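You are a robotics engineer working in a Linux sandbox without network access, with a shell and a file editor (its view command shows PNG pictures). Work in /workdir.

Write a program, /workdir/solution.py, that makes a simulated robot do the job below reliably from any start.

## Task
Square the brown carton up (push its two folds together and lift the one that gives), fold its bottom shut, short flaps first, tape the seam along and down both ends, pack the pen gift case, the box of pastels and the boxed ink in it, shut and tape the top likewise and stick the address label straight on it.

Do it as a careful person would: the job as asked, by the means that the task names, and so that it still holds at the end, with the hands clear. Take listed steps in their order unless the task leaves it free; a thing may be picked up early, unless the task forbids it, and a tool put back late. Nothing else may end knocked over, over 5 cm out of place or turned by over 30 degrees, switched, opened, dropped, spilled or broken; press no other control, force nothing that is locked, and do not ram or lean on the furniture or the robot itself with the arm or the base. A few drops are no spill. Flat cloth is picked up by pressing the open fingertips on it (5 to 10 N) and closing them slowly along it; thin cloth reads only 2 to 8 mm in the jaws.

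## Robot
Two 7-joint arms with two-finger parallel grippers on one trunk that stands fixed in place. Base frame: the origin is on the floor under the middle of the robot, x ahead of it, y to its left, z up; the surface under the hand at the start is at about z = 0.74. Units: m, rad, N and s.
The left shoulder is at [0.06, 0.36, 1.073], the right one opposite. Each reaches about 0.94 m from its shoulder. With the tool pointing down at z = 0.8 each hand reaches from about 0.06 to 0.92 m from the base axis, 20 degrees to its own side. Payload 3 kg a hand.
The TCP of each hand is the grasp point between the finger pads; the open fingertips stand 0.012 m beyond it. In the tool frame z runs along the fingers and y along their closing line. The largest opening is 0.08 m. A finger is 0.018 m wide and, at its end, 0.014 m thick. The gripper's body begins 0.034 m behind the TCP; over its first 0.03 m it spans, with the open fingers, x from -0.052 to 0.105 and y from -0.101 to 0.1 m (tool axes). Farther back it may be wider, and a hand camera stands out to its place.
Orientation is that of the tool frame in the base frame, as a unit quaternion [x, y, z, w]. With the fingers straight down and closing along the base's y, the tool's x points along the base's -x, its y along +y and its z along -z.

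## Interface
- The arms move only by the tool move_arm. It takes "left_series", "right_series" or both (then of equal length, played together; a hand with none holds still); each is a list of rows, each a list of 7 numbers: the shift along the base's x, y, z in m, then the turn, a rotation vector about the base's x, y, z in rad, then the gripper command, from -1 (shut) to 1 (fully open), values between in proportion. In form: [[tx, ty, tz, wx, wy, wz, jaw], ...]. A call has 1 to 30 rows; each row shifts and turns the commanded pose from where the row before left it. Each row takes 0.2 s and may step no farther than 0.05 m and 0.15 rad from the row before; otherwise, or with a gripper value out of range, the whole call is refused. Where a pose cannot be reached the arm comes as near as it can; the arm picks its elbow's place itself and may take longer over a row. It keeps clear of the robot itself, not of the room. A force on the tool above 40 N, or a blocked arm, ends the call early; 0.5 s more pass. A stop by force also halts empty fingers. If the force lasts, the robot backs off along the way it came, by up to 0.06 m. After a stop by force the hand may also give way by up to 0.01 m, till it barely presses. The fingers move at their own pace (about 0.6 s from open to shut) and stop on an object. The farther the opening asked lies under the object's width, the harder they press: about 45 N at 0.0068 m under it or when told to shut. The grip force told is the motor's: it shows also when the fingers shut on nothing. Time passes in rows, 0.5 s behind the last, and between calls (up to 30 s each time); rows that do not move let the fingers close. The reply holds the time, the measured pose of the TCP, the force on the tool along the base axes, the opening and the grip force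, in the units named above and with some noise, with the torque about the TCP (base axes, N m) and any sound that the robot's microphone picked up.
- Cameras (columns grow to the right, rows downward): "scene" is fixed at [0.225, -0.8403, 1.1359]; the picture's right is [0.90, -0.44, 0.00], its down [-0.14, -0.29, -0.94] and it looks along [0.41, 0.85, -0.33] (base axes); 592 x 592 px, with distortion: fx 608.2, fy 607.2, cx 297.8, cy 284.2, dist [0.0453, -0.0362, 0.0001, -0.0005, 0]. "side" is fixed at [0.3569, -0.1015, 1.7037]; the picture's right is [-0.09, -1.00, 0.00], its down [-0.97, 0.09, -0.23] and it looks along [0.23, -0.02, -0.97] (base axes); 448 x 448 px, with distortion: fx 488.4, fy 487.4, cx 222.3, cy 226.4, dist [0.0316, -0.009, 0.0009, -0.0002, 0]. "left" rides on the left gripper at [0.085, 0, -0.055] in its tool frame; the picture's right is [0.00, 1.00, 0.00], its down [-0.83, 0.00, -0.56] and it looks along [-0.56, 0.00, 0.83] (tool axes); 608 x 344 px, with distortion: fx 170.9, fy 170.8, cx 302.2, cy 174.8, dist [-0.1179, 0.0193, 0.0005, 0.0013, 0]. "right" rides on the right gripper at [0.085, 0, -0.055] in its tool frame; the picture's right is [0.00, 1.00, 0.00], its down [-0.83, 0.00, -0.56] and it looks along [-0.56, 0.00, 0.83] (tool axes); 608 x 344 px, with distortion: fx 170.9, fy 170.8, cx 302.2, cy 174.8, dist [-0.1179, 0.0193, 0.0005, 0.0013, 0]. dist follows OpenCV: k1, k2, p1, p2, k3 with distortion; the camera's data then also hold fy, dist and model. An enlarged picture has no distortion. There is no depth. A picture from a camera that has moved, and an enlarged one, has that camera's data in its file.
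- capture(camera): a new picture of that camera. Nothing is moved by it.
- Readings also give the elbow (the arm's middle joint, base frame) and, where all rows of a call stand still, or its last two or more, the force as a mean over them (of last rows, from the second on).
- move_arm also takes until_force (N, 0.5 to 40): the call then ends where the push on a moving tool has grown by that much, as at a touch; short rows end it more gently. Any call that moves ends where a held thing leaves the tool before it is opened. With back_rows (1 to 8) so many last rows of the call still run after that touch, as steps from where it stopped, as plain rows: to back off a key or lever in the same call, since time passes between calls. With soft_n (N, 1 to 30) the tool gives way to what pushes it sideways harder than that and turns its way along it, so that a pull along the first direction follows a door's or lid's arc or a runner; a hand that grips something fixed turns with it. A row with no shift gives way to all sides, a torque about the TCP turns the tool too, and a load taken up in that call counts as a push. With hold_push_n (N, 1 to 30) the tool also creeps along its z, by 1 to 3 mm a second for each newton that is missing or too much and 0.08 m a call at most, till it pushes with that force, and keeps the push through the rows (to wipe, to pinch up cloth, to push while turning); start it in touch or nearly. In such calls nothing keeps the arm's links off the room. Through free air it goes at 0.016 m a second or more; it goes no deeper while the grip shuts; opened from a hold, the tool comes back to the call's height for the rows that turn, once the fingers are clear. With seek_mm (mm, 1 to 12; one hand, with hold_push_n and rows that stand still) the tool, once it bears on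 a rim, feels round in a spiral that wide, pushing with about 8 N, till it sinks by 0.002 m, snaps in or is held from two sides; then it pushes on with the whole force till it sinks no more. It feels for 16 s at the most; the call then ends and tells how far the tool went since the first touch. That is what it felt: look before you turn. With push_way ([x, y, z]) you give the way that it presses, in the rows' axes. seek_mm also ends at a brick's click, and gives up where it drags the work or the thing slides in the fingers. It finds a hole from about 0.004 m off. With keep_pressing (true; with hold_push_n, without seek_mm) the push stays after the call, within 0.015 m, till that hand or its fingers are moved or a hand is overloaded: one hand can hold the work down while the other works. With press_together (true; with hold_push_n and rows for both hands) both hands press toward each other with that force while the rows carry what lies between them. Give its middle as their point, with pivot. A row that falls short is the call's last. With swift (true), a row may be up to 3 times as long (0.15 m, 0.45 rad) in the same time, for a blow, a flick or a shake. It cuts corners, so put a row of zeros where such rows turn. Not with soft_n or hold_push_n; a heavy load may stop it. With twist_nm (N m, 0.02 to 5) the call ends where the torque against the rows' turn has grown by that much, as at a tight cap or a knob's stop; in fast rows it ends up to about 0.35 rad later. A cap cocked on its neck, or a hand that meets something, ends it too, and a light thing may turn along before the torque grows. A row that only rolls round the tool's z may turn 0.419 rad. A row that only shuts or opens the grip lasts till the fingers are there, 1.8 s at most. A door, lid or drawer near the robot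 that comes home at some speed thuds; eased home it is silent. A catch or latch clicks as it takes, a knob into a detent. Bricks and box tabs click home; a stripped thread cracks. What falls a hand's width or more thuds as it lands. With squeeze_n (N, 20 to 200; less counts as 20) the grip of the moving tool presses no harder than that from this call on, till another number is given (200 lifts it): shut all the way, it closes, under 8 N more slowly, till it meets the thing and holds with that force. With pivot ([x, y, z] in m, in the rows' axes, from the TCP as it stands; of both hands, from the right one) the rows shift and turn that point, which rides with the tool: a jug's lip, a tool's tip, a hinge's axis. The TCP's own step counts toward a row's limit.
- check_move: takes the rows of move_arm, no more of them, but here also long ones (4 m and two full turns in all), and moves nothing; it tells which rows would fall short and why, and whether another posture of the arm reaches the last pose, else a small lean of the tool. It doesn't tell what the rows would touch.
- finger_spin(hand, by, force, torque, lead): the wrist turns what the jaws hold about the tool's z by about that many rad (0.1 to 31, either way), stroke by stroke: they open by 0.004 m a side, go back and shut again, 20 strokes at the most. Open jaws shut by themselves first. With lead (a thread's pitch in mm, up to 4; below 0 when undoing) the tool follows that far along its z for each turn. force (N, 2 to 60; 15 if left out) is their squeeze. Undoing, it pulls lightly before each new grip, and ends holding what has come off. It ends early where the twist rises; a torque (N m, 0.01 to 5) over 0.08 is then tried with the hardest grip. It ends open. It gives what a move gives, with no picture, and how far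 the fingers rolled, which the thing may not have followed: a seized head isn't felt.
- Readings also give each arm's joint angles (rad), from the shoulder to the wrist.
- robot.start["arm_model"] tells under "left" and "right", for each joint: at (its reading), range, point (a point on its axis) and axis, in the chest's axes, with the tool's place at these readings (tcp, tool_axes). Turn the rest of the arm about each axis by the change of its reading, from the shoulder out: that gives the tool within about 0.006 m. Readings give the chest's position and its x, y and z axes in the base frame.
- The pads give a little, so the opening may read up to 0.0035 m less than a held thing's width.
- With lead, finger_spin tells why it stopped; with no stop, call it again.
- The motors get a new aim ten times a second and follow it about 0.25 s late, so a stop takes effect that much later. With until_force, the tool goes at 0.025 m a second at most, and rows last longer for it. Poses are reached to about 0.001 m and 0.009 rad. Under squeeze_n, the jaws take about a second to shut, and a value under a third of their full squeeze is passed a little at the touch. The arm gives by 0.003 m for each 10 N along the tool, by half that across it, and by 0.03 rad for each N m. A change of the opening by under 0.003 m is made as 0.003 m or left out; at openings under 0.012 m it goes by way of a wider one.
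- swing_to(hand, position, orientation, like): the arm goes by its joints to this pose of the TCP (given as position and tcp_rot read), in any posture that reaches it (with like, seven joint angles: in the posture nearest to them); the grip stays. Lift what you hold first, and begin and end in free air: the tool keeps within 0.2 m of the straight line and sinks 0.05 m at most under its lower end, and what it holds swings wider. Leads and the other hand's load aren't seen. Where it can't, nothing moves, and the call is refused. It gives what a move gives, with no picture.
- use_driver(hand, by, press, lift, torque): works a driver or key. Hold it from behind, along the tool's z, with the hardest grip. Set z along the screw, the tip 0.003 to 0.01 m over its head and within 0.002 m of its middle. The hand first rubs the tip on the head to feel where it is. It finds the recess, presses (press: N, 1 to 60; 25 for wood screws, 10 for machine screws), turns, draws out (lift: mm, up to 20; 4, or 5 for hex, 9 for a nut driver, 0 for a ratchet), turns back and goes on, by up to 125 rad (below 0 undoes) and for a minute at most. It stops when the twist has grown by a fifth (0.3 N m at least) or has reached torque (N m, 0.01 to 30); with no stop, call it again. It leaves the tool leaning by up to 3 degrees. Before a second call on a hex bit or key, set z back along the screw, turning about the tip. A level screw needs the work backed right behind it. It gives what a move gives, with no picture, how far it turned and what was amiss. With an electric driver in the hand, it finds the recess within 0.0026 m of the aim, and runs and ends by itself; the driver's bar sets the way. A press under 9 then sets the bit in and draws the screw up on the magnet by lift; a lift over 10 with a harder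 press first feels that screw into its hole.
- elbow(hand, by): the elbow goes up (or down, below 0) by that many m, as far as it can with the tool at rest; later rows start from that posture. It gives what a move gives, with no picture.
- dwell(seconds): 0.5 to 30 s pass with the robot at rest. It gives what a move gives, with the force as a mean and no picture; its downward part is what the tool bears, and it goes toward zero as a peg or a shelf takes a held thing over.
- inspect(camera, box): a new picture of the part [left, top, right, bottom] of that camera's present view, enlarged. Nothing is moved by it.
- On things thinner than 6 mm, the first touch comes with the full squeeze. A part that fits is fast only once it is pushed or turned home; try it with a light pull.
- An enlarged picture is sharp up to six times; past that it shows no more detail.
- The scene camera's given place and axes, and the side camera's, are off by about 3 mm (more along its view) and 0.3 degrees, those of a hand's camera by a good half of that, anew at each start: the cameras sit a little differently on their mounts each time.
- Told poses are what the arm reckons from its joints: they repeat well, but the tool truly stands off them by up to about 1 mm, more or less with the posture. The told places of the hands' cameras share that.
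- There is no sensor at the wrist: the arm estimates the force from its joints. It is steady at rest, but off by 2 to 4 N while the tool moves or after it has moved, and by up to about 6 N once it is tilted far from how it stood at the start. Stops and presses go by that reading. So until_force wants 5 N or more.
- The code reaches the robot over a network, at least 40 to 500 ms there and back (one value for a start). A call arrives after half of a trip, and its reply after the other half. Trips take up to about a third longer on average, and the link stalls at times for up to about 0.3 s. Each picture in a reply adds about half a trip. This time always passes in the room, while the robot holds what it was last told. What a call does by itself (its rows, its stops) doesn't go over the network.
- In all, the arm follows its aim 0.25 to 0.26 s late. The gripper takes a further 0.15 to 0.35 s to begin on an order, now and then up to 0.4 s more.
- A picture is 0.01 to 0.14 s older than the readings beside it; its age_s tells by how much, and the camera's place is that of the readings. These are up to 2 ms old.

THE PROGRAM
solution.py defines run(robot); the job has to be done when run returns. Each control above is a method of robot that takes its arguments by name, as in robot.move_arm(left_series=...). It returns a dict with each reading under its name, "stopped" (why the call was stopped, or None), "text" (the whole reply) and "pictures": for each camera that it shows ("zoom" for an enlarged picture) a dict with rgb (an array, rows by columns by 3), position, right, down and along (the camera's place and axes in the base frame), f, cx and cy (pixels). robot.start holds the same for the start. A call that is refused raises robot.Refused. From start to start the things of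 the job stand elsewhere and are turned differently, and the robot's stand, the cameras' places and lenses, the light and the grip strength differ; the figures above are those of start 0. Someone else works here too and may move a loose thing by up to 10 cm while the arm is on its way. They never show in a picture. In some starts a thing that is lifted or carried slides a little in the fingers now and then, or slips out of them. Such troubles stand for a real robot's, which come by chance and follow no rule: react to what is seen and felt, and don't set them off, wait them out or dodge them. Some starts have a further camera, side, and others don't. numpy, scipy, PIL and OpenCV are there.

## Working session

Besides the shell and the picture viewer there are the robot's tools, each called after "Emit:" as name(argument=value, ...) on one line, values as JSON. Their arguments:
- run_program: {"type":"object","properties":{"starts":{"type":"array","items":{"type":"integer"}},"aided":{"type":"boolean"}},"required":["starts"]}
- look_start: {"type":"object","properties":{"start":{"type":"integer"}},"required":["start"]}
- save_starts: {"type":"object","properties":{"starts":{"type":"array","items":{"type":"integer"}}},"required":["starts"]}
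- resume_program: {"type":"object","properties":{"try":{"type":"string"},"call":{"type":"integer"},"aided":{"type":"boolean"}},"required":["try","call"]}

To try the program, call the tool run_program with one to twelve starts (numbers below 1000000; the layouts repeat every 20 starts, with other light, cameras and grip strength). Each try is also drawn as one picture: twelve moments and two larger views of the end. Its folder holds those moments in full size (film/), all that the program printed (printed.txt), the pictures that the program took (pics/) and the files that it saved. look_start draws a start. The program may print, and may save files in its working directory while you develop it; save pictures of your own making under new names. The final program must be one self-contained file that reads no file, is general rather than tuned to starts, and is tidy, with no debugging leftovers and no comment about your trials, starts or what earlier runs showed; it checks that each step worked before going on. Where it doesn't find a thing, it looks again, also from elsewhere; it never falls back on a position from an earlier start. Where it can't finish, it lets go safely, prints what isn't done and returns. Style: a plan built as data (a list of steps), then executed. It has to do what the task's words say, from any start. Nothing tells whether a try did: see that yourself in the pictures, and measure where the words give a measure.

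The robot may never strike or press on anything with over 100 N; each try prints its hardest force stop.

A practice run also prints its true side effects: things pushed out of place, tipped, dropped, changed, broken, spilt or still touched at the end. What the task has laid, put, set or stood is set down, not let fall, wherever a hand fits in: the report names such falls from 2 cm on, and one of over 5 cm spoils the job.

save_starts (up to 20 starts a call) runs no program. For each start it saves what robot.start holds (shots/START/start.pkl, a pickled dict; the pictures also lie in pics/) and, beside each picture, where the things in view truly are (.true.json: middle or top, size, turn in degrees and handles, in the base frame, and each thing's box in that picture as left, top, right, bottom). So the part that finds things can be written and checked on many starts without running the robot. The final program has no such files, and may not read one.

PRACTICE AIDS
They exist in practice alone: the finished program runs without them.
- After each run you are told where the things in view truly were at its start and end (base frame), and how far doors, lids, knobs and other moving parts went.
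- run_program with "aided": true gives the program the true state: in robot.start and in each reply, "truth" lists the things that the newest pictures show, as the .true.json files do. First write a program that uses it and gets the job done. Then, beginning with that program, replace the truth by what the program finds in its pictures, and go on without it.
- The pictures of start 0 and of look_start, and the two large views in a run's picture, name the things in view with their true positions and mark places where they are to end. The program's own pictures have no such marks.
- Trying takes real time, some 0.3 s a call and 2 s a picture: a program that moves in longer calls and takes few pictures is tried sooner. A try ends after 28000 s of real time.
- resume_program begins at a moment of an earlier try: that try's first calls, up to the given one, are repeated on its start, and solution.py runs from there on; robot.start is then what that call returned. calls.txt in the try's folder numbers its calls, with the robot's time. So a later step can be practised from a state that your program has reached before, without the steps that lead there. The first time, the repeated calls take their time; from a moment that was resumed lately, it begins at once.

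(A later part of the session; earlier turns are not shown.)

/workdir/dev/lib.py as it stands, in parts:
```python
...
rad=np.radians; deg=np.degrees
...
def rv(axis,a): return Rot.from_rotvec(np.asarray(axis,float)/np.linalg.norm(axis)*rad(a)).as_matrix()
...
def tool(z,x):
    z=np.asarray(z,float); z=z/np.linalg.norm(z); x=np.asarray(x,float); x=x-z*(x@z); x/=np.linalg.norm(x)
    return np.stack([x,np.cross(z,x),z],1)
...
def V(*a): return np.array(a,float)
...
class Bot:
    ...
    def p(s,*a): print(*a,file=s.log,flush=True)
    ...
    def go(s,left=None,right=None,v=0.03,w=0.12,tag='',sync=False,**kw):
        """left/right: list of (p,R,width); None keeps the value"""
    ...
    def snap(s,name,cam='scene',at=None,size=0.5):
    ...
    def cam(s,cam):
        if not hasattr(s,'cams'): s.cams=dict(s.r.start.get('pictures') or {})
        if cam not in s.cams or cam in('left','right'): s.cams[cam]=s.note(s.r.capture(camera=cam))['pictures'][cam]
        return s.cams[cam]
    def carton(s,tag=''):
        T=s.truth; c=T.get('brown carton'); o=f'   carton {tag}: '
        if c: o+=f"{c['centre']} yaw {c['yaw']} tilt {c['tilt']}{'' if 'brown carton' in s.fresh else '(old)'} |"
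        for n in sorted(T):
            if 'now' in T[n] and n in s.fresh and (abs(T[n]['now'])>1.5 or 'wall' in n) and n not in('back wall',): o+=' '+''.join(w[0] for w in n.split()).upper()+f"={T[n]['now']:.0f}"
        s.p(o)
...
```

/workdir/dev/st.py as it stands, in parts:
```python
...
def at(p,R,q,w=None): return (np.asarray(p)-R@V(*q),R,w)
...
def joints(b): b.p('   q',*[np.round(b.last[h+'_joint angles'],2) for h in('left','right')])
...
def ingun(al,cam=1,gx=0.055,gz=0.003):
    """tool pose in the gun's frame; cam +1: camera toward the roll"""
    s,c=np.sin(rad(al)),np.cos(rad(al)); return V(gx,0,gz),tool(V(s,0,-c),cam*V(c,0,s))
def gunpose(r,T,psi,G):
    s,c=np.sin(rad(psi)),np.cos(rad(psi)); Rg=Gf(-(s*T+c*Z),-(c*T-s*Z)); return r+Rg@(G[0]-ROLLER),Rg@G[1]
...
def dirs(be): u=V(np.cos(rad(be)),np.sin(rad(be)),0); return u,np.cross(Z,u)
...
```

View /workdir/tmp/v.png

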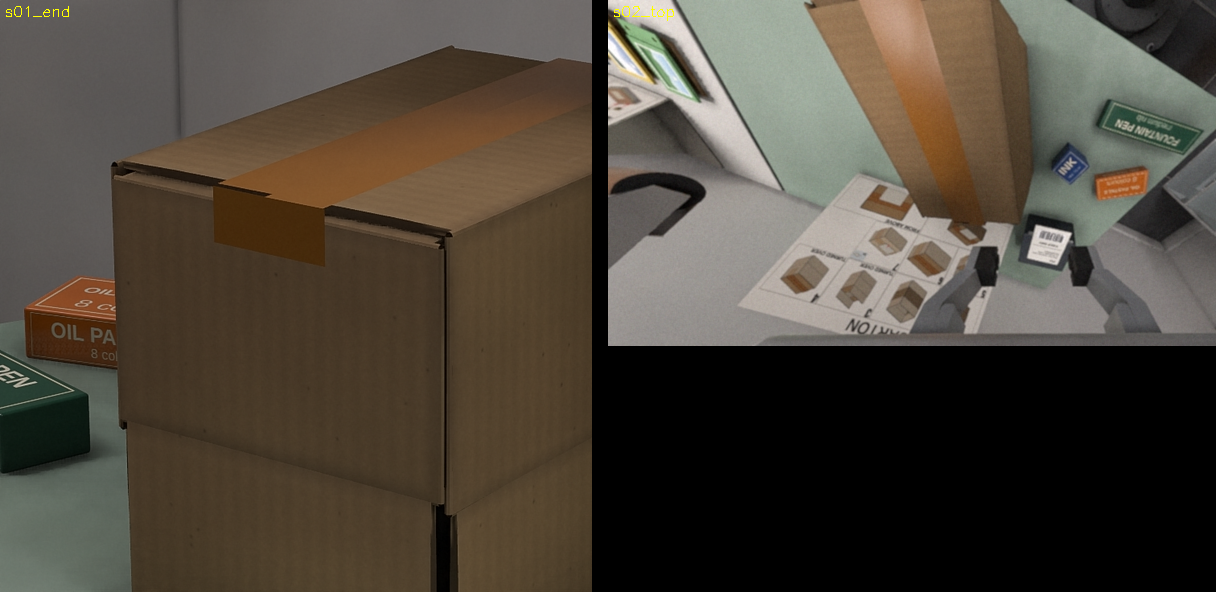

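```bash
cd /workdir; sed -n '136,140p' runs/062*/calls.txt; cat > solution.py <<'EOF'
import sys; sys.path.insert(0,'/workdir/dev')
from st import *
@guard
def run(b):
    M=V(0.4985,-0.202,0.859); u,v=dirs(204.5); T=u; top=M[2]+0.0496; G=ingun(0,-1,0.06,0)
    P=lambda a,z,psi,s=0:gunpose(V(M[0],M[1],top)+a*T+z*Z+s*v,T,psi,G)
    H=lambda up:at(M-0.03*u+(0.0496+up)*Z,rv(v,-6)@tool(-Z,u),(0,0,0.012),0.06)
    if b.last['right_opening']<0.015: raise Abort
    z=0.004
    b.go(left=[H(0.08),H(0.01)],right=P(0.1,z,50),v=0.02,tag='left on'); b.go(left=H(-0.008),right=(None,),v=0.004,tag='hold'); joints(b)
    hold=dict(left=H(-0.008))
    b.go(right=[P(0.108,z,55),P(0.111,0.002,60),P(0.110,-0.003,65),P(0.106,-0.008,68),P(0.104,-0.012,68)],v=0.002,w=0.04,tag='corner',**hold); b.cam('left'); b.carton()
    for zz in(-0.025,-0.04,-0.06):
        b.go(right=P(0.104,zz,68),v=0.004,tag='down',**hold); b.cam('left'); b.carton(); b.p('   torque',b.last['right_torque'])
    b.go(right=P(0.116,-0.06,52),v=0.004,w=0.04,tag='lean',**hold)
    b.go(right=P(0.122,-0.065,42),v=0.004,w=0.04,tag='lean',**hold)
    b.go(right=P(0.126,-0.075,42),v=0.004,w=0.04,tag='pull',**hold); b.carton()
    b.go(right=P(0.135,-0.07,42),v=0.004,**hold)
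    b.go(right=[P(0.135,0.05,35)],left=H(0.05),v=0.02)
    b.go(right=[P(0.0,0.1,10,0.15)],left=(b.cmd['left'][0]+0.05*Z-0.12*v,),v=0.02)
    b.snap('end',at=M+0.1*u+0.02*Z,size=0.2); b.carton()
EOF
```

```text
136 301.5 s capture
137 305.2 s move_arm
138 306.9 s move_arm
139 309.4 s move_arm
140 315.2 s move_arm
```

Emit:
resume_program(try="061_start15", call=135, aided=true)

```text
start 15: the program ran to its end; ended at 340 s after 19 calls; force stops 0; side effects: parcel gun is still touched; picture: runs/064_start15/film.png
truly, at the start (base frame, m): brown carton middle [0.477, -0.254, 0.742], turned -92.0 degrees; pen gift case middle [0.391, 0.054, 0.753], turned -81.0 degrees; brown carton inside top [0.435, -0.253, 0.813], turned -92.0 degrees; box of pastels middle [0.493, 0.088, 0.752], turned -50.0 degrees; boxed ink middle [0.499, -0.033, 0.766], turned 167.0 degrees; address label middle [0.676, 0.021, 0.815], turned -76.0 degrees; brown carton back top flap middle [0.555, -0.398, 0.751], turned to 0.0 degrees (shut 90.0, open 0.0); brown carton right top flap middle [0.55, -0.432, 0.744], turned to -0.0 degrees (shut 90.0, open 0.0); brown carton back wall middle [0.471, -0.394, 0.751], turned to 178.0 degrees (shut 90.0, open 0.0); brown carton right wall middle [0.47, -0.429, 0.744], turned to 2.0 degrees (shut 90.0, open 0.0); blue tape gun middle [0.609, -0.6, 0.769], turned 2.0 degrees; label feeder middle [0.702, 0.027, 0.777], turned -76.0 degrees; brown carton back bottom flap middle [0.388, -0.391, 0.751], turned to 0.0 degrees (shut 90.0, open 0.0); brown carton right bottom flap middle [0.39, -0.426, 0.744], turned to -0.0 degrees (shut 90.0, open 0.0); brown carton front top flap middle [0.561, -0.258, 0.742], turned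 to 0.0 degrees (shut 90.0, open 0.0); carton leaflet middle [0.791, -0.285, 0.873], turned -90.0 degrees
truly, at the end (base frame, m): brown carton middle [0.492, -0.125, 0.859], turned -152.0 degrees; pen gift case middle [0.391, 0.054, 0.753], turned -81.0 degrees; brown carton inside top [0.526, -0.188, 0.901], turned -152.0 degrees; box of pastels middle [0.493, 0.088, 0.752], turned -50.0 degrees; address label middle [0.676, 0.021, 0.815], turned -76.0 degrees; blue tape gun middle [0.586, -0.324, 1.16], turned 52.0 degrees; brown carton front bottom flap middle [0.509, -0.156, 0.907], turned to 90.0 degrees (shut 90.0, open 0.0); brown carton left bottom flap middle [0.586, -0.155, 0.903], turned to 89.7 degrees (shut 90.0, open 0.0); brown carton right bottom flap middle [0.461, -0.224, 0.903], turned to 89.7 degrees (shut 90.0, open 0.0); brown carton back bottom flap middle [0.538, -0.222, 0.907], turned to 89.9 degrees (shut 90.0, open 0.0); brown carton left wall middle [0.618, -0.14, 0.859], turned to 87.9 degrees (shut 90.0, open 0.0); brown carton right wall middle [0.429, -0.239, 0.859], turned to 87.9 degrees (shut 90.0, open 0.0); brown carton back wall middle [0.555, -0.254, 0.859], turned to 92.1 degrees (shut 90.0, open 0.0); brown carton front top flap middle [0.492, -0.125, 0.775], turned to 0.2 degrees (shut 90.0, open 0.0); brown carton right top flap middle [0.429, -0.239, 0.779], turned to -0.0 degrees (shut 90.0, open 0.0); brown carton back top flap middle [0.555, -0.254, 0.775], turned to 0.0 degrees (shut 90.0, open 0.0)
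truly, parts that move: brown carton back top flap turns from 90 (shut) to 0 (open) degrees: 0 at the start, 0 to 2.8 on the way, 0 at the end; brown carton right top flap turns from 90 (shut) to 0 (open) degrees: -0 at the start, -0 to -0 on the way, -0 at the end; brown carton back wall turns from 90 (shut) to 0 (open) degrees: 178 at the start, 92.1 to 178 on the way, 92.1 at the end; brown carton right wall turns from 90 (shut) to 0 (open) degrees: 2 at the start, 2 to 87.9 on the way, 87.9 at the end; brown carton back bottom flap turns from 90 (shut) to 0 (open) degrees: 0 at the start, 0 to 89.9 on the way, 89.9 at the end; brown carton right bottom flap turns from 90 (shut) to 0 (open) degrees: -0 at the start, -0 to 89.7 on the way, 89.7 at the end; brown carton front top flap turns from 90 (shut) to 0 (open) degrees: 0 at the start, -1.2 to 0.6 on the way, 0.2 at the end; brown carton front bottom flap turns from 90 (shut) to 0 (open) degrees: 90 at the start, 90 to 90 on the way, 90 at the end
```

```bash
cd /workdir; dev/see 1 0.7;  tail -1 $(ls -d runs/* | tail -1)/calls.txt
```

```text
/workdir/runs/064_start15
[305] left on |L 527,-189,931 e0,0,1 0d F0,0,0 |R 304,-290,1056 e0,1,0 1d F0,2,1 o21.9/42
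[307] hold |L 527,-190,922 e0,-1,9 1d F-2,2,13 |R 304,-290,1056 e0,1,0 1d F1,1,2 o21.9/42
   q [ 0.72  0.72  0.16  1.41 -0.02  1.05  1.28] [-0.72 -0.16  0.29  2.67  0.84  2.06 -0.48]
[317] corner |L 533,-187,922 e6,2,9 1d F10,6,10 |R 259,-310,1001 e-7,-1,3 1d F-22,-7,15 o22.3/42
   carton : [0.478, -0.133, 0.859] yaw -155.0 tilt 90 | BBF=90 BTF=2 FBF=90 LBF=90 LW=88 RBF=90 RW=88
[320] down |L 534,-186,922 e7,3,9 1d F10,7,11 |R 260,-309,987 e-6,-1,2 2d F-18,-7,11 o23.8/43
   carton : [0.482, -0.132, 0.859] yaw -153.0 tilt 90 | BBF=90 BTF=2 FBF=90 LBF=90 LW=88 RBF=90 RW=88
   torque [0.68, -0.84, 0.23]
[322] down |L 533,-186,922 e6,3,9 1d F9,8,11 |R 260,-310,974 e-6,-2,4 4d F-19,-10,18 o24.8/43
   carton : [0.485, -0.13, 0.859] yaw -152.0 tilt 90 | BBF=90 BTF=2 FBF=90 LBF=90 LW=88 RBF=90 RW=88
   torque [1.02, -2.01, -0.29]
[324] down |L 533,-186,922 e6,3,9 1d F8,7,12 |R 260,-310,954 e-5,-2,4 6d F-22,-11,19 o26.6/42
   carton : [0.491, -0.125, 0.859] yaw -152.0 tilt 90 | BBF=90 FBF=90 LBF=90 LW=88 RBF=90 RW=88
   torque [1.29, -2.95, -0.56]
[328] lean |L 530,-189,922 e3,0,9 1d F3,3,14 |R 285,-299,988 e0,1,0 0d F1,2,-8 o22.5/42
[330] lean |L 530,-189,922 e3,0,9 1d F4,2,13 |R 304,-290,1001 e0,1,0 0d F0,2,-8 o22.2/42
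[332] pull |L 530,-189,922 e3,0,9 1d F3,3,14 |R 300,-293,992 e0,0,0 0d F0,2,-6 o22.2/42
   carton : [0.494, -0.125, 0.859] yaw -152.0 tilt 90 | BBF=90 FBF=90 LBF=90 LW=88 RBF=90 RW=88
[333]  |L 530,-189,922 e3,0,9 1d F4,2,13 |R 292,-296,996 e0,1,0 0d F1,2,-7 o22.2/42
[335]  |L 527,-189,970 e0,0,0 0d F0,1,-2 |R 311,-288,1127 e1,0,0 0d F2,2,-7 o22.2/41
[339]  |L 476,-80,1021 e-1,0,0 0d F-1,2,-2 |R 566,-336,1191 e0,1,0 0d F0,3,-7 o22.1/42 heard:snap
   carton : [0.492, -0.125, 0.859] yaw -152.0 tilt 90 | BBF=90 FBF=90 LBF=90 LW=88 RBF=90 RW=88
154 339.4 s inspect
```

View /workdir/tmp/v.png

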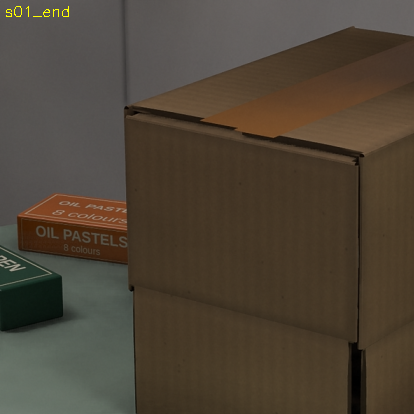

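```bash
cd /workdir; python3 - <<'EOF'
s=open('solution.py').read()
s=s.replace("[P(0.108,z,55),P(0.111,0.002,60),P(0.110,-0.003,65),P(0.106,-0.008,68),P(0.104,-0.012,68)],v=0.002,w=0.04,tag='corner',**hold); b.cam('left'); b.carton()",
"[P(0.108,z,55),P(0.112,0.004,58),P(0.115,0.0,62),P(0.115,-0.012,65)],v=0.003,w=0.04,tag='corner',**hold); b.cam('left'); b.carton()\n    b.go(right=P(0.108,-0.012,65),v=0.003,tag='in',**hold)")
s=s.replace("P(0.104,zz,68)","P(0.108,zz,65)").replace("P(0.116,-0.06,52)","P(0.114,-0.06,52)").replace("P(0.122,-0.065,42)","P(0.120,-0.065,42)").replace("P(0.126,-0.075,42)","P(0.124,-0.075,40)")
open('solution.py','w').write(s)
EOF
```

```text
(no output)
```

Emit:
resume_program(try="061_start15", call=135, aided=true)

```text
start 15: the program ran to its end; ended at 337 s after 19 calls; force stops 0; side effects: parcel gun is still touched; picture: runs/065_start15/film.png
truly, at the start (base frame, m): brown carton middle [0.477, -0.254, 0.742], turned -92.0 degrees; pen gift case middle [0.391, 0.054, 0.753], turned -81.0 degrees; brown carton inside top [0.435, -0.253, 0.813], turned -92.0 degrees; box of pastels middle [0.493, 0.088, 0.752], turned -50.0 degrees; boxed ink middle [0.499, -0.033, 0.766], turned 167.0 degrees; address label middle [0.676, 0.021, 0.815], turned -76.0 degrees; brown carton back top flap middle [0.555, -0.398, 0.751], turned to 0.0 degrees (shut 90.0, open 0.0); brown carton right top flap middle [0.55, -0.432, 0.744], turned to -0.0 degrees (shut 90.0, open 0.0); brown carton back wall middle [0.471, -0.394, 0.751], turned to 178.0 degrees (shut 90.0, open 0.0); brown carton right wall middle [0.47, -0.429, 0.744], turned to 2.0 degrees (shut 90.0, open 0.0); blue tape gun middle [0.609,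 -0.6, 0.769], turned 2.0 degrees; label feeder middle [0.702, 0.027, 0.777], turned -76.0 degrees; brown carton back bottom flap middle [0.388, -0.391, 0.751], turned to 0.0 degrees (shut 90.0, open 0.0); brown carton right bottom flap middle [0.39, -0.426, 0.744], turned to -0.0 degrees (shut 90.0, open 0.0); brown carton front top flap middle [0.561, -0.258, 0.742], turned to 0.0 degrees (shut 90.0, open 0.0); carton leaflet middle [0.791, -0.285, 0.873], turned -90.0 degrees
truly, at the end (base frame, m): brown carton middle [0.472, -0.135, 0.859], turned -155.0 degrees; pen gift case middle [0.391, 0.054, 0.753], turned -81.0 degrees; brown carton inside top [0.502, -0.201, 0.901], turned -155.0 degrees; box of pastels middle [0.493, 0.088, 0.752], turned -50.0 degrees; address label middle [0.676, 0.021, 0.815], turned -76.0 degrees; blue tape gun middle [0.585, -0.324, 1.159], turned 49.0 degrees; brown carton front bottom flap middle [0.487, -0.168, 0.907], turned to 90.0 degrees (shut 90.0, open 0.0); brown carton left bottom flap middle [0.564, -0.171, 0.903], turned to 89.7 degrees (shut 90.0, open 0.0); brown carton back bottom flap middle [0.513, -0.236, 0.907], turned to 89.9 degrees (shut 90.0, open 0.0); brown carton right bottom flap middle [0.436, -0.233, 0.903], turned to 89.7 degrees (shut 90.0, open 0.0); brown carton left wall middle [0.597, -0.157, 0.859], turned to 87.8 degrees (shut 90.0, open 0.0); brown carton right wall middle [0.403, -0.247, 0.859], turned to 87.8 degrees (shut 90.0, open 0.0); brown carton front top flap middle [0.472, -0.136, 0.775], turned to 0.2 degrees (shut 90.0, open 0.0); brown carton back wall middle [0.528, -0.268, 0.859], turned to 92.2 degrees (shut 90.0, open 0.0); brown carton right top flap middle [0.403, -0.246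, 0.779], turned to -0.0 degrees (shut 90.0, open 0.0); brown carton back top flap middle [0.527, -0.267, 0.775], turned to 1.6 degrees (shut 90.0, open 0.0)
truly, parts that move: brown carton back top flap turns from 90 (shut) to 0 (open) degrees: 0 at the start, 0 to 3.2 on the way, 1.6 at the end; brown carton right top flap turns from 90 (shut) to 0 (open) degrees: -0 at the start, -0 to -0 on the way, -0 at the end; brown carton back wall turns from 90 (shut) to 0 (open) degrees: 178 at the start, 92.2 to 178 on the way, 92.2 at the end; brown carton right wall turns from 90 (shut) to 0 (open) degrees: 2 at the start, 2 to 87.8 on the way, 87.8 at the end; brown carton back bottom flap turns from 90 (shut) to 0 (open) degrees: 0 at the start, 0 to 89.9 on the way, 89.9 at the end; brown carton right bottom flap turns from 90 (shut) to 0 (open) degrees: -0 at the start, -0 to 89.7 on the way, 89.7 at the end; brown carton front top flap turns from 90 (shut) to 0 (open) degrees: 0 at the start, -0.7 to 0.6 on the way, 0.2 at the end; brown carton front bottom flap turns from 90 (shut) to 0 (open) degrees: 90 at the start, 90 to 90 on the way, 90 at the end
```

```bash
cd /workdir; dev/see 1 0.7;  tail -1 $(ls -d runs/* | tail -1)/calls.txt
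```

```text
/workdir/runs/065_start15
[305] left on |L 527,-189,931 e0,0,1 0d F0,0,0 |R 304,-290,1056 e0,1,0 1d F0,2,1 o21.9/42
[307] hold |L 527,-190,922 e0,-1,9 1d F-2,2,13 |R 304,-290,1056 e0,1,0 1d F1,1,2 o21.9/42
   q [ 0.72  0.72  0.16  1.41 -0.02  1.05  1.28] [-0.72 -0.16  0.29  2.67  0.84  2.06 -0.48]
[313] corner |L 528,-190,922 e1,-1,9 1d F-1,1,12 |R 259,-310,1004 e-1,1,-2 1d F-1,1,-6 o22.1/42
   carton : [0.472, -0.137, 0.859] yaw -155.0 tilt 90 | BBF=90 BTF=3 FBF=90 LBF=90 LW=88 RBF=90 RW=88
[315] in |L 529,-190,922 e2,-1,9 1d F3,1,12 |R 264,-307,1004 e-3,0,-2 3d F-8,-1,-6 o22.2/41
[317] down |L 530,-190,922 e3,-1,9 1d F2,2,12 |R 264,-307,992 e-3,0,-1 3d F-8,0,-6 o22.2/42
   carton : [0.473, -0.136, 0.859] yaw -155.0 tilt 90 | BBF=90 BTF=3 FBF=90 LBF=90 LW=88 RBF=90 RW=88
   torque [-0.22, 1.24, 0.42]
[319] down |L 530,-190,922 e3,-1,9 1d F2,2,12 |R 264,-307,976 e-3,0,-2 3d F-6,-2,-6 o22.2/42
   carton : [0.473, -0.136, 0.859] yaw -155.0 tilt 90 | BBF=90 BTF=3 FBF=90 LBF=90 LW=88 RBF=90 RW=88
   torque [-0.04, 1.22, 0.33]
[322] down |L 530,-189,922 e3,0,9 1d F4,0,11 |R 264,-307,956 e-3,0,-2 3d F-7,-1,-6 o22.2/42
   carton : [0.473, -0.136, 0.859] yaw -155.0 tilt 90 | BBF=90 BTF=2 FBF=90 LBF=90 LW=88 RBF=90 RW=88
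   torque [-0.15, 1.29, 0.27]
[325] lean |L 530,-189,922 e3,0,9 1d F2,2,13 |R 286,-297,986 e-1,1,-2 1d F1,3,-8 o22.2/42
[327] lean |L 530,-189,922 e3,0,9 1d F3,1,12 |R 304,-289,1000 e-1,1,-1 0d F1,2,-8 o22.2/42
[329] pull |L 530,-189,922 e3,0,9 1d F2,2,13 |R 306,-289,993 e-1,1,-1 0d F2,2,-7 o22.2/42
   carton : [0.473, -0.136, 0.859] yaw -155.0 tilt 90 | BBF=90 BTF=2 FBF=90 LBF=90 LW=88 RBF=90 RW=88
[331]  |L 530,-189,922 e3,0,9 1d F2,2,13 |R 291,-296,995 e-1,0,-1 0d F1,3,-8 o22.2/42
[333]  |L 527,-189,971 e0,0,0 0d F0,2,-3 |R 309,-287,1125 e-1,1,-1 0d F1,3,-7 o22.2/42
[337]  |L 477,-79,1022 e0,1,1 0d F2,1,-1 |R 566,-336,1190 e0,1,-2 1d F1,4,-8 o22.1/42 heard:snap
   carton : [0.472, -0.135, 0.859] yaw -155.0 tilt 90 | BBF=90 BTF=2 FBF=90 LBF=90 LW=88 RBF=90 RW=88
154 337.1 s inspect
```

View /workdir/tmp/v.png

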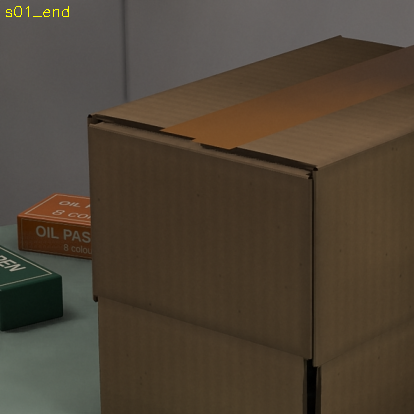

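```bash
cd /workdir; python3 - <<'EOF'
s=open('solution.py').read()
s=s.replace("[P(0.108,z,55),P(0.112,0.004,58),P(0.115,0.0,62),P(0.115,-0.012,65)]","[P(0.108,z,55),P(0.116,0.006,58),P(0.123,0.002,65)]").replace("P(0.108,-0.012,65),v=0.003,tag='in'","P(0.108,0.001,65),v=0.003,tag='in'").replace("for zz in(-0.025,-0.04,-0.06)","for zz in(-0.015,-0.035,-0.05)")
s=s.replace("P(0.114,-0.06,52)","P(0.114,-0.052,52)").replace("P(0.120,-0.065,42)","P(0.120,-0.06,42)").replace("P(0.124,-0.075,40)","P(0.124,-0.07,40)")
open('solution.py','w').write(s)
EOF
```

```text
(no output)
```

Emit:
resume_program(try="061_start15", call=135, aided=true)

```text
start 15: the program ran to its end; ended at 337 s after 19 calls; force stops 0; side effects: parcel gun is still touched; picture: runs/066_start15/film.png
truly, at the start (base frame, m): brown carton middle [0.477, -0.254, 0.742], turned -92.0 degrees; pen gift case middle [0.391, 0.054, 0.753], turned -81.0 degrees; brown carton inside top [0.435, -0.253, 0.813], turned -92.0 degrees; box of pastels middle [0.493, 0.088, 0.752], turned -50.0 degrees; boxed ink middle [0.499, -0.033, 0.766], turned 167.0 degrees; address label middle [0.676, 0.021, 0.815], turned -76.0 degrees; brown carton back top flap middle [0.555, -0.398, 0.751], turned to 0.0 degrees (shut 90.0, open 0.0); brown carton right top flap middle [0.55, -0.432, 0.744], turned to -0.0 degrees (shut 90.0, open 0.0); brown carton back wall middle [0.471, -0.394, 0.751], turned to 178.0 degrees (shut 90.0, open 0.0); brown carton right wall middle [0.47, -0.429, 0.744], turned to 2.0 degrees (shut 90.0, open 0.0); blue tape gun middle [0.609, -0.6, 0.769], turned 2.0 degrees; label feeder middle [0.702, 0.027, 0.777], turned -76.0 degrees; brown carton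 back bottom flap middle [0.388, -0.391, 0.751], turned to 0.0 degrees (shut 90.0, open 0.0); brown carton right bottom flap middle [0.39, -0.426, 0.744], turned to -0.0 degrees (shut 90.0, open 0.0); brown carton front top flap middle [0.561, -0.258, 0.742], turned to 0.0 degrees (shut 90.0, open 0.0); carton leaflet middle [0.791, -0.285, 0.873], turned -90.0 degrees
truly, at the end (base frame, m): brown carton middle [0.471, -0.136, 0.859], turned -155.0 degrees; pen gift case middle [0.391, 0.054, 0.753], turned -81.0 degrees; brown carton inside top [0.501, -0.201, 0.901], turned -155.0 degrees; box of pastels middle [0.493, 0.088, 0.752], turned -50.0 degrees; address label middle [0.676, 0.021, 0.815], turned -76.0 degrees; blue tape gun middle [0.586, -0.322, 1.159], turned 57.0 degrees; brown carton front bottom flap middle [0.486, -0.168, 0.907], turned to 90.0 degrees (shut 90.0, open 0.0); brown carton left bottom flap middle [0.563, -0.171, 0.903], turned to 89.7 degrees (shut 90.0, open 0.0); brown carton back bottom flap middle [0.511, -0.236, 0.907], turned to 89.9 degrees (shut 90.0, open 0.0); brown carton right bottom flap middle [0.434, -0.233, 0.903], turned to 89.7 degrees (shut 90.0, open 0.0); brown carton left wall middle [0.596, -0.158, 0.859], turned to 87.8 degrees (shut 90.0, open 0.0); brown carton right wall middle [0.401, -0.246, 0.859], turned to 87.8 degrees (shut 90.0, open 0.0); brown carton front top flap middle [0.471, -0.136, 0.775], turned to -0.2 degrees (shut 90.0, open 0.0); brown carton back wall middle [0.526, -0.268, 0.859], turned to 92.2 degrees (shut 90.0, open 0.0); brown carton right top flap middle [0.401, -0.246, 0.779], turned to -0.0 degrees (shut 90.0, open 0.0); brown carton back top flap middle [0.526, -0.268,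 0.775], turned to 1.4 degrees (shut 90.0, open 0.0)
truly, parts that move: brown carton back top flap turns from 90 (shut) to 0 (open) degrees: 0 at the start, 0 to 2.7 on the way, 1.4 at the end; brown carton right top flap turns from 90 (shut) to 0 (open) degrees: -0 at the start, -0 to -0 on the way, -0 at the end; brown carton back wall turns from 90 (shut) to 0 (open) degrees: 178 at the start, 92.2 to 178 on the way, 92.2 at the end; brown carton right wall turns from 90 (shut) to 0 (open) degrees: 2 at the start, 2 to 87.8 on the way, 87.8 at the end; brown carton back bottom flap turns from 90 (shut) to 0 (open) degrees: 0 at the start, 0 to 89.9 on the way, 89.9 at the end; brown carton right bottom flap turns from 90 (shut) to 0 (open) degrees: -0 at the start, -0 to 89.7 on the way, 89.7 at the end; brown carton front top flap turns from 90 (shut) to 0 (open) degrees: 0 at the start, -0.3 to 0.7 on the way, -0.2 at the end; brown carton front bottom flap turns from 90 (shut) to 0 (open) degrees: 90 at the start, 90 to 90 on the way, 90 at the end
```

```bash
cd /workdir; dev/see 1 0.7 | grep -v carton;  tail -1 $(ls -d runs/* | tail -1)/calls.txt
```

```text
/workdir/runs/066_start15
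[305] left on |L 527,-189,930 e0,0,0 0d F0,0,0 |R 304,-290,1056 e-1,1,0 1d F0,2,0 o21.9/42
[307] hold |L 527,-190,922 e0,-1,9 1d F-1,0,13 |R 304,-290,1056 e-1,0,0 1d F1,2,0 o21.9/42
   q [ 0.72  0.72  0.16  1.41 -0.02  1.05  1.28] [-0.72 -0.17  0.29  2.67  0.84  2.06 -0.48]
[313] corner |L 527,-190,922 e0,-1,9 1d F-2,0,13 |R 253,-313,1019 e0,1,-1 1d F4,0,-5 o22.1/42
[316] in |L 530,-189,922 e3,0,9 1d F3,2,13 |R 263,-307,1019 e-4,0,0 1d F-12,-3,1 o22.1/42
[317] down |L 532,-188,922 e5,1,9 1d F7,3,12 |R 264,-307,1002 e-2,1,-1 2d F-6,0,-7 o22.1/42
   torque [-0.08, 1.08, 0.13]
[320] down |L 532,-188,922 e5,1,9 1d F7,4,12 |R 264,-307,981 e-2,1,-1 2d F-5,0,-7 o22.1/42
   torque [-0.03, 0.98, 0.36]
[322] down |L 532,-188,922 e5,1,9 1d F7,4,12 |R 265,-307,966 e-2,0,-1 2d F-5,1,-5 o22.1/42
   torque [-0.23, 0.94, 0.37]
[325] lean |L 531,-188,922 e4,1,9 1d F6,3,12 |R 287,-298,994 e0,1,-2 1d F0,3,-7 o22.1/42
[327] lean |L 531,-188,922 e4,1,9 1d F5,3,12 |R 305,-289,1005 e0,1,-2 0d F0,2,-8 o22.1/42
[329] pull |L 531,-188,922 e4,1,9 1d F5,3,12 |R 307,-289,998 e0,1,-2 0d F2,2,-7 o22.1/42
[331]  |L 531,-188,922 e4,1,9 1d F5,3,12 |R 292,-295,995 e0,1,-2 0d F1,3,-8 o22.1/42
[333]  |L 527,-189,970 e0,0,0 0d F1,2,-2 |R 310,-287,1125 e0,1,-1 0d F1,3,-7 o22.1/42
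[336]  |L 477,-80,1021 e0,0,0 0d F1,2,-2 |R 567,-335,1189 e1,1,-2 1d F0,3,-7 o22.1/42 heard:snap
154 336.9 s inspect
```

View /workdir/tmp/v.png

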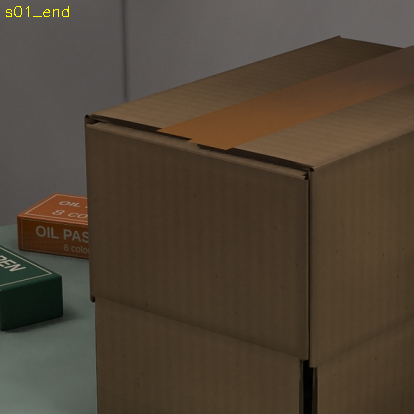

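```bash
cd /workdir; cat > solution.py <<'EOF'
import sys; sys.path.insert(0,'/workdir/dev')
from st import *
@guard
def run(b):
    M=V(0.4985,-0.202,0.859); u,v=dirs(204.5); T=u; top=M[2]+0.0496; G=ingun(0,-1,0.06,0)
    P=lambda a,z,psi,s=0:gunpose(V(M[0],M[1],top)+a*T+z*Z+s*v,T,psi,G)
    H=lambda up:at(M-0.03*u+(0.0496+up)*Z,rv(v,-6)@tool(-Z,u),(0,0,0.012),0.06)
    if b.last['right_opening']<0.015: raise Abort
    z=0.004
    b.go(left=[H(0.08),H(0.01)],right=P(0.1,z,50),v=0.02,tag='left on'); b.go(left=H(-0.008),right=(None,),v=0.004,tag='hold')
    hold=dict(left=H(-0.008))
    b.go(right=[P(0.108,z,55),P(0.116,0.006,65),P(0.123,-0.002,82)],v=0.004,w=0.04,tag='corner',**hold)
    b.go(right=P(0.110,-0.003,82),v=0.003,tag='in',**hold)
    for zz in(-0.015,-0.035,-0.05):
        b.go(right=P(0.110,zz,82),v=0.004,tag='down',**hold); b.p('   torque',b.last['right_torque'])
    joints(b); b.snap('wall',at=V(0.2,-0.35,0.9),size=0.9)
    b.go(right=P(0.116,-0.052,60),v=0.008,w=0.06,tag='lean',**hold)
    b.go(right=P(0.120,-0.06,42),v=0.008,w=0.06,tag='lean',**hold)
    b.go(right=P(0.122,-0.07,40),v=0.004,w=0.04,tag='pull',**hold)
    b.go(right=P(0.135,-0.07,42),v=0.004,**hold)
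    b.go(right=[P(0.135,0.05,35)],left=H(0.05),v=0.02)
    b.go(right=[P(0.0,0.1,10,0.15)],left=(b.cmd['left'][0]+0.05*Z-0.12*v,),v=0.02)
    b.snap('end',at=M+0.1*u+0.02*Z,size=0.2); b.carton()
EOF
```

```text
(no output)
```

Emit:
resume_program(try="061_start15", call=135, aided=true)

```text
start 15: the program ran to its end; ended at 338 s after 17 calls; force stops 0; side effects: parcel gun is still touched; picture: runs/067_start15/film.png
truly, at the start (base frame, m): brown carton middle [0.477, -0.254, 0.742], turned -92.0 degrees; pen gift case middle [0.391, 0.054, 0.753], turned -81.0 degrees; brown carton inside top [0.435, -0.253, 0.813], turned -92.0 degrees; box of pastels middle [0.493, 0.088, 0.752], turned -50.0 degrees; boxed ink middle [0.499, -0.033, 0.766], turned 167.0 degrees; address label middle [0.676, 0.021, 0.815], turned -76.0 degrees; brown carton back top flap middle [0.555, -0.398, 0.751], turned to 0.0 degrees (shut 90.0, open 0.0); brown carton right top flap middle [0.55, -0.432, 0.744], turned to -0.0 degrees (shut 90.0, open 0.0); brown carton back wall middle [0.471, -0.394, 0.751], turned to 178.0 degrees (shut 90.0, open 0.0); brown carton right wall middle [0.47, -0.429, 0.744], turned to 2.0 degrees (shut 90.0, open 0.0); blue tape gun middle [0.609, -0.6, 0.769], turned 2.0 degrees; label feeder middle [0.702, 0.027, 0.777], turned -76.0 degrees; brown carton back bottom flap middle [0.388, -0.391, 0.751], turned to 0.0 degrees (shut 90.0, open 0.0); brown carton right bottom flap middle [0.39, -0.426, 0.744], turned to -0.0 degrees (shut 90.0, open 0.0); brown carton front top flap middle [0.561, -0.258, 0.742], turned to 0.0 degrees (shut 90.0, open 0.0); carton leaflet middle [0.791, -0.285, 0.873], turned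 -90.0 degrees
truly, at the end (base frame, m): brown carton middle [0.474, -0.134, 0.859], turned -156.0 degrees; pen gift case middle [0.391, 0.054, 0.753], turned -81.0 degrees; brown carton inside top [0.503, -0.199, 0.901], turned -156.0 degrees; box of pastels middle [0.493, 0.088, 0.752], turned -50.0 degrees; boxed ink middle [0.497, -0.028, 0.766], turned 168.0 degrees; address label middle [0.676, 0.021, 0.815], turned -76.0 degrees; blue tape gun middle [0.589, -0.314, 1.166], turned 68.0 degrees; brown carton front bottom flap middle [0.488, -0.166, 0.907], turned to 90.1 degrees (shut 90.0, open 0.0); brown carton left bottom flap middle [0.565, -0.17, 0.903], turned to 89.8 degrees (shut 90.0, open 0.0); brown carton back bottom flap middle [0.513, -0.234, 0.907], turned to 89.9 degrees (shut 90.0, open 0.0); brown carton right bottom flap middle [0.436, -0.23, 0.903], turned to 89.8 degrees (shut 90.0, open 0.0); brown carton left wall middle [0.598, -0.157, 0.859], turned to 87.8 degrees (shut 90.0, open 0.0); brown carton right wall middle [0.403, -0.244, 0.859], turned to 87.8 degrees (shut 90.0, open 0.0); brown carton front top flap middle [0.474, -0.134, 0.775], turned to 0.5 degrees (shut 90.0, open 0.0); brown carton back wall middle [0.528, -0.267, 0.859], turned to 92.2 degrees (shut 90.0, open 0.0); brown carton right top flap middle [0.403, -0.244, 0.779], turned to -0.0 degrees (shut 90.0, open 0.0)
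truly, parts that move: brown carton back top flap turns from 90 (shut) to 0 (open) degrees: 0 at the start, 0 to 2.7 on the way, 1 at the end; brown carton right top flap turns from 90 (shut) to 0 (open) degrees: -0 at the start, -0 to -0 on the way, -0 at the end; brown carton back wall turns from 90 (shut) to 0 (open) degrees: 178 at the start, 92.2 to 178 on the way, 92.2 at the end; brown carton right wall turns from 90 (shut) to 0 (open) degrees: 2 at the start, 2 to 87.8 on the way, 87.8 at the end; brown carton back bottom flap turns from 90 (shut) to 0 (open) degrees: 0 at the start, 0 to 89.9 on the way, 89.9 at the end; brown carton right bottom flap turns from 90 (shut) to 0 (open) degrees: -0 at the start, -0 to 89.8 on the way, 89.8 at the end; brown carton front top flap turns from 90 (shut) to 0 (open) degrees: 0 at the start, -0.3 to 0.7 on the way, 0.5 at the end; brown carton front bottom flap turns from 90 (shut) to 0 (open) degrees: 90 at the start, 90 to 90.1 on the way, 90.1 at the end
```

```bash
cd /workdir; dev/see 2 0.7 | grep -v carton;  tail -1 $(ls -d runs/* | tail -1)/calls.txt
```

```text
/workdir/runs/067_start15
[305] left on |L 527,-189,930 e0,0,0 0d F0,0,0 |R 304,-290,1056 e-1,1,0 1d F0,2,0 o21.9/42
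[307] hold |L 527,-190,922 e0,-1,9 1d F-1,0,13 |R 304,-290,1056 e-1,0,0 1d F1,2,0 o21.9/42
[316] corner |L 527,-190,922 e0,-1,9 1d F-1,0,12 |R 230,-324,966 e0,1,-2 0d F0,3,-7 o22.1/42
[317] in |L 530,-188,922 e3,1,9 1d F4,2,12 |R 241,-318,967 e-1,0,0 1d F-4,0,-2 o22.1/43
[319] down |L 530,-188,922 e3,1,9 1d F4,3,12 |R 240,-319,956 e-1,0,1 3d F-7,-1,4 o22.5/42
   torque [0.85, -0.95, 0.3]
[321] down |L 530,-188,922 e3,1,9 1d F3,3,12 |R 241,-318,936 e0,1,1 3d F-4,-1,2 o24.8/42
   torque [0.85, -1.06, 0.19]
[322] down |L 530,-188,922 e3,1,9 1d F4,2,12 |R 241,-318,922 e-1,1,2 4d F-6,0,8 o25.8/42
   torque [1.1, -1.81, 0.34]
   q [ 0.72  0.72  0.16  1.41 -0.02  1.05  1.28] [-0.8   0.2   0.26  2.75  0.6   1.72 -1.35]
[326] lean |L 533,-186,922 e6,3,9 1d F8,6,13 |R 270,-305,981 e1,1,3 6d F-1,0,11 o26.8/42
[328] lean |L 533,-186,922 e6,3,9 1d F8,7,12 |R 306,-289,1010 e1,1,4 7d F-1,0,16 o30.1/42
[329] pull |L 533,-186,922 e6,3,9 1d F8,7,13 |R 310,-288,1004 e1,1,4 7d F0,-1,18 o31.9/41
[331]  |L 533,-186,922 e6,3,9 1d F8,6,12 |R 293,-294,999 e1,2,3 6d F4,2,13 o32.3/42
[333]  |L 527,-189,971 e0,0,0 0d F0,2,-2 |R 310,-286,1124 e0,2,-2 0d F1,2,-8 o26.1/42 heard:snap
[337]  |L 477,-80,1021 e-1,0,1 0d F1,3,-2 |R 566,-334,1189 e1,2,-2 1d F0,2,-6 o26.1/42
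152 337.5 s inspect
```

View /workdir/tmp/v.png

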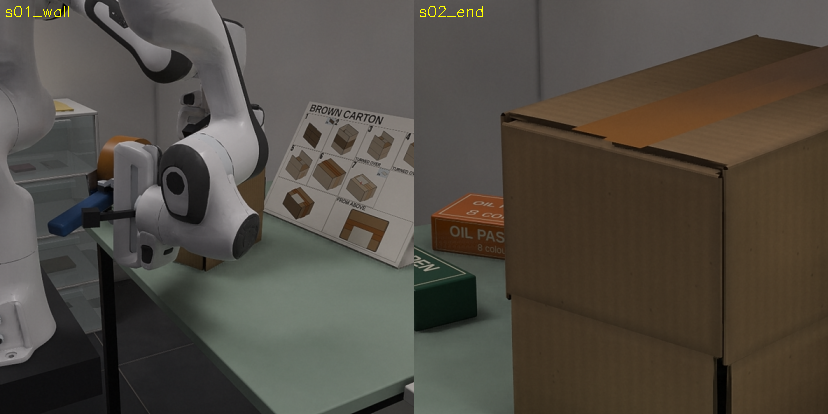

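```bash
cd /workdir; python3 - <<'EOF'
s=open('solution.py').read()
s=s.replace("P(0.123,-0.002,82)]","P(0.124,0.0,72),P(0.124,-0.014,82)]").replace("P(0.110,-0.003,82),v=0.003","P(0.110,-0.014,82),v=0.003").replace("for zz in(-0.015,-0.035,-0.05)","for zz in(-0.025,-0.04,-0.058)")
s=s.replace("P(0.116,-0.052,60)","P(0.116,-0.06,60)").replace("P(0.120,-0.06,42)","P(0.120,-0.066,42)").replace("P(0.122,-0.07,40)","P(0.122,-0.076,40)").replace("joints(b); b.snap('wall',at=V(0.2,-0.35,0.9),size=0.9)","pass")
open('solution.py','w').write(s)
EOF
```

```text
(no output)
```

Emit:
resume_program(try="061_start15", call=135, aided=true)

```text
start 15: the program ran to its end; ended at 338 s after 16 calls; force stops 0; side effects: parcel gun is still touched; picture: runs/068_start15/film.png
truly, at the start (base frame, m): brown carton middle [0.477, -0.254, 0.742], turned -92.0 degrees; pen gift case middle [0.391, 0.054, 0.753], turned -81.0 degrees; brown carton inside top [0.435, -0.253, 0.813], turned -92.0 degrees; box of pastels middle [0.493, 0.088, 0.752], turned -50.0 degrees; boxed ink middle [0.499, -0.033, 0.766], turned 167.0 degrees; address label middle [0.676, 0.021, 0.815], turned -76.0 degrees; brown carton back top flap middle [0.555, -0.398, 0.751], turned to 0.0 degrees (shut 90.0, open 0.0); brown carton right top flap middle [0.55, -0.432, 0.744], turned to -0.0 degrees (shut 90.0, open 0.0); brown carton back wall middle [0.471, -0.394, 0.751], turned to 178.0 degrees (shut 90.0, open 0.0); brown carton right wall middle [0.47, -0.429, 0.744], turned to 2.0 degrees (shut 90.0, open 0.0); blue tape gun middle [0.609, -0.6, 0.769], turned 2.0 degrees; label feeder middle [0.702, 0.027, 0.777], turned -76.0 degrees; brown carton back bottom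 flap middle [0.388, -0.391, 0.751], turned to 0.0 degrees (shut 90.0, open 0.0); brown carton right bottom flap middle [0.39, -0.426, 0.744], turned to -0.0 degrees (shut 90.0, open 0.0); brown carton front top flap middle [0.561, -0.258, 0.742], turned to 0.0 degrees (shut 90.0, open 0.0); carton leaflet middle [0.791, -0.285, 0.873], turned -90.0 degrees
truly, at the end (base frame, m): brown carton middle [0.472, -0.135, 0.859], turned -155.0 degrees; pen gift case middle [0.391, 0.054, 0.753], turned -81.0 degrees; brown carton inside top [0.502, -0.201, 0.901], turned -155.0 degrees; box of pastels middle [0.493, 0.088, 0.752], turned -50.0 degrees; boxed ink middle [0.497, -0.028, 0.766], turned 168.0 degrees; address label middle [0.676, 0.021, 0.815], turned -76.0 degrees; blue tape gun middle [0.584, -0.321, 1.159], turned 61.0 degrees; brown carton front bottom flap middle [0.487, -0.168, 0.907], turned to 90.0 degrees (shut 90.0, open 0.0); brown carton left bottom flap middle [0.564, -0.171, 0.903], turned to 89.7 degrees (shut 90.0, open 0.0); brown carton back bottom flap middle [0.512, -0.236, 0.907], turned to 89.9 degrees (shut 90.0, open 0.0); brown carton right bottom flap middle [0.435, -0.232, 0.903], turned to 89.7 degrees (shut 90.0, open 0.0); brown carton left wall middle [0.597, -0.157, 0.859], turned to 87.8 degrees (shut 90.0, open 0.0); brown carton right wall middle [0.402, -0.246, 0.859], turned to 87.8 degrees (shut 90.0, open 0.0); brown carton front top flap middle [0.472, -0.135, 0.775], turned to -0.1 degrees (shut 90.0, open 0.0); brown carton back wall middle [0.527, -0.268, 0.859], turned to 92.2 degrees (shut 90.0, open 0.0); brown carton right top flap middle [0.402, -0.246, 0.779], turned to -0.0 degrees (shut 90.0, open 0.0)
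truly, parts that move: brown carton back top flap turns from 90 (shut) to 0 (open) degrees: 0 at the start, 0 to 3.2 on the way, 1.3 at the end; brown carton right top flap turns from 90 (shut) to 0 (open) degrees: -0 at the start, -0 to -0 on the way, -0 at the end; brown carton back wall turns from 90 (shut) to 0 (open) degrees: 178 at the start, 92.2 to 178 on the way, 92.2 at the end; brown carton right wall turns from 90 (shut) to 0 (open) degrees: 2 at the start, 2 to 87.8 on the way, 87.8 at the end; brown carton back bottom flap turns from 90 (shut) to 0 (open) degrees: 0 at the start, 0 to 89.9 on the way, 89.9 at the end; brown carton right bottom flap turns from 90 (shut) to 0 (open) degrees: -0 at the start, -0 to 89.7 on the way, 89.7 at the end; brown carton front top flap turns from 90 (shut) to 0 (open) degrees: 0 at the start, -0.8 to 0.6 on the way, -0.1 at the end; brown carton front bottom flap turns from 90 (shut) to 0 (open) degrees: 90 at the start, 90 to 90 on the way, 90 at the end
```

```bash
cd /workdir; dev/see 1 0.7 | grep -v carton;  tail -1 $(ls -d runs/* | tail -1)/calls.txt
```

```text
/workdir/runs/068_start15
[305] left on |L 527,-189,931 e0,0,1 0d F0,0,0 |R 304,-290,1056 e0,1,0 1d F0,2,1 o21.9/42
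[307] hold |L 527,-190,922 e0,-1,9 1d F-2,2,13 |R 304,-290,1056 e0,1,0 1d F1,1,2 o21.9/42
[316] corner |L 528,-190,922 e1,-1,9 1d F0,1,13 |R 228,-324,955 e-1,0,-1 0d F2,2,-6 o22.1/42
[318] in |L 530,-189,922 e3,0,9 1d F5,3,13 |R 238,-319,955 e-4,0,-1 1d F-10,-2,-6 o22.1/42
[319] down |L 531,-189,922 e4,0,9 1d F5,3,13 |R 238,-318,944 e-3,1,-1 1d F-8,-2,-6 o22.1/42
   torque [0.06, 0.75, 0.52]
[321] down |L 531,-189,922 e4,0,9 1d F5,4,13 |R 238,-318,929 e-4,1,-1 1d F-8,-2,-6 o22.1/42
   torque [0.01, 0.69, 0.49]
[323] down |L 531,-189,922 e4,0,9 1d F5,4,13 |R 238,-319,910 e-3,0,-2 1d F-9,-1,-5 o22.1/42
   torque [-0.09, 0.7, 0.35]
[326] lean |L 531,-189,922 e4,0,9 1d F5,3,13 |R 268,-305,968 e-1,1,-2 0d F1,2,-7 o22.1/42
[328] lean |L 531,-189,922 e4,0,9 1d F4,4,14 |R 304,-288,998 e-1,2,-2 0d F0,3,-7 o22.1/42
[329] pull |L 531,-189,922 e4,0,9 1d F5,3,13 |R 306,-287,992 e-3,2,-2 0d F-5,0,-3 o22.1/42
[331]  |L 531,-189,922 e4,0,9 1d F5,4,13 |R 291,-295,994 e-1,1,-2 0d F1,2,-7 o22.1/42
[333]  |L 527,-189,970 e0,0,0 0d F0,2,-2 |R 309,-287,1125 e-1,1,-1 0d F1,2,-8 o22.1/42
[337]  |L 477,-80,1022 e0,0,1 0d F1,3,-2 |R 566,-334,1189 e0,2,-3 0d F0,2,-6 o22.1/42 heard:snap
151 337.5 s inspect
```

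View /workdir/tmp/v.png

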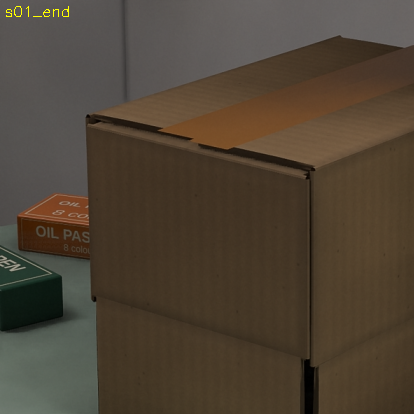

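```bash
cd /workdir; cat > solution.py <<'EOF'
import sys; sys.path.insert(0,'/workdir/dev')
from st import *
@guard
def run(b):
    M=V(0.4985,-0.202,0.859); u,v=dirs(204.5); T=u; top=M[2]+0.0496; G=ingun(0,-1,0.06,0)
    P=lambda a,z,psi,s=0:gunpose(V(M[0],M[1],top)+a*T+z*Z+s*v,T,psi,G)
    H=lambda up:at(M-0.03*u+(0.0496+up)*Z,rv(v,-6)@tool(-Z,u),(0,0,0.012),0.06)
    if b.last['right_opening']<0.015: raise Abort
    z=0.003
    b.go(left=[H(0.08),H(0.01)],right=P(0.1,z,50),v=0.02,tag='left on'); b.go(left=H(-0.008),right=(None,),v=0.004,tag='hold')
    hold=dict(left=H(-0.008))
    rip=lambda r:'rip' in str(r.get('heard'))
    def A():
        b.go(right=P(0.107,z,50),v=0.002,tag='edge',**hold)
        b.go(right=[P(0.112,0.012,52),P(0.124,0.006,58),P(0.124,-0.011,65)],v=0.005,w=0.05,tag='round',**hold)
        return rip(b.go(right=P(0.109,-0.011,65),v=0.003,tag='in',**hold))
    def B():
        b.go(right=P(0.108,z,55),v=0.002,tag='edge',**hold)
        return rip(b.go(right=[P(0.108+0.005*np.sin(t),0.005*np.cos(t),55+deg(t)/9) for t in rad(V(30,60,90))]+[P(0.113,-0.006,65),P(0.109,-0.011,65)],v=0.002,w=0.04,tag='corner',**hold))
    for f in(A,B):
        ok=f(); ok|=rip(b.go(right=P(0.109,-0.04,65),v=0.004,tag='down',**hold))
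        if ok: break
        b.go(right=[P(0.124,-0.04,65),P(0.124,0.018,55),P(0.09,0.018,50),P(0.09,z,50)],v=0.006,w=0.05,tag='back',**hold)
    b.go(right=P(0.109,-0.06,65),v=0.004,tag='down',**hold)
    b.go(right=P(0.116,-0.06,55),v=0.008,w=0.06,tag='lean',**hold)
    b.go(right=P(0.119,-0.066,42),v=0.008,w=0.06,tag='lean',**hold)
    b.go(right=P(0.135,-0.07,42),v=0.004,**hold)
    b.go(right=[P(0.135,0.05,35)],left=H(0.05),v=0.02)
    b.go(right=[P(0.0,0.1,10,0.15)],left=(b.cmd['left'][0]+0.05*Z-0.12*v,),v=0.02)
    b.snap('end',at=M+0.1*u+0.02*Z,size=0.2); b.carton()
EOF
```

```text
(no output)
```

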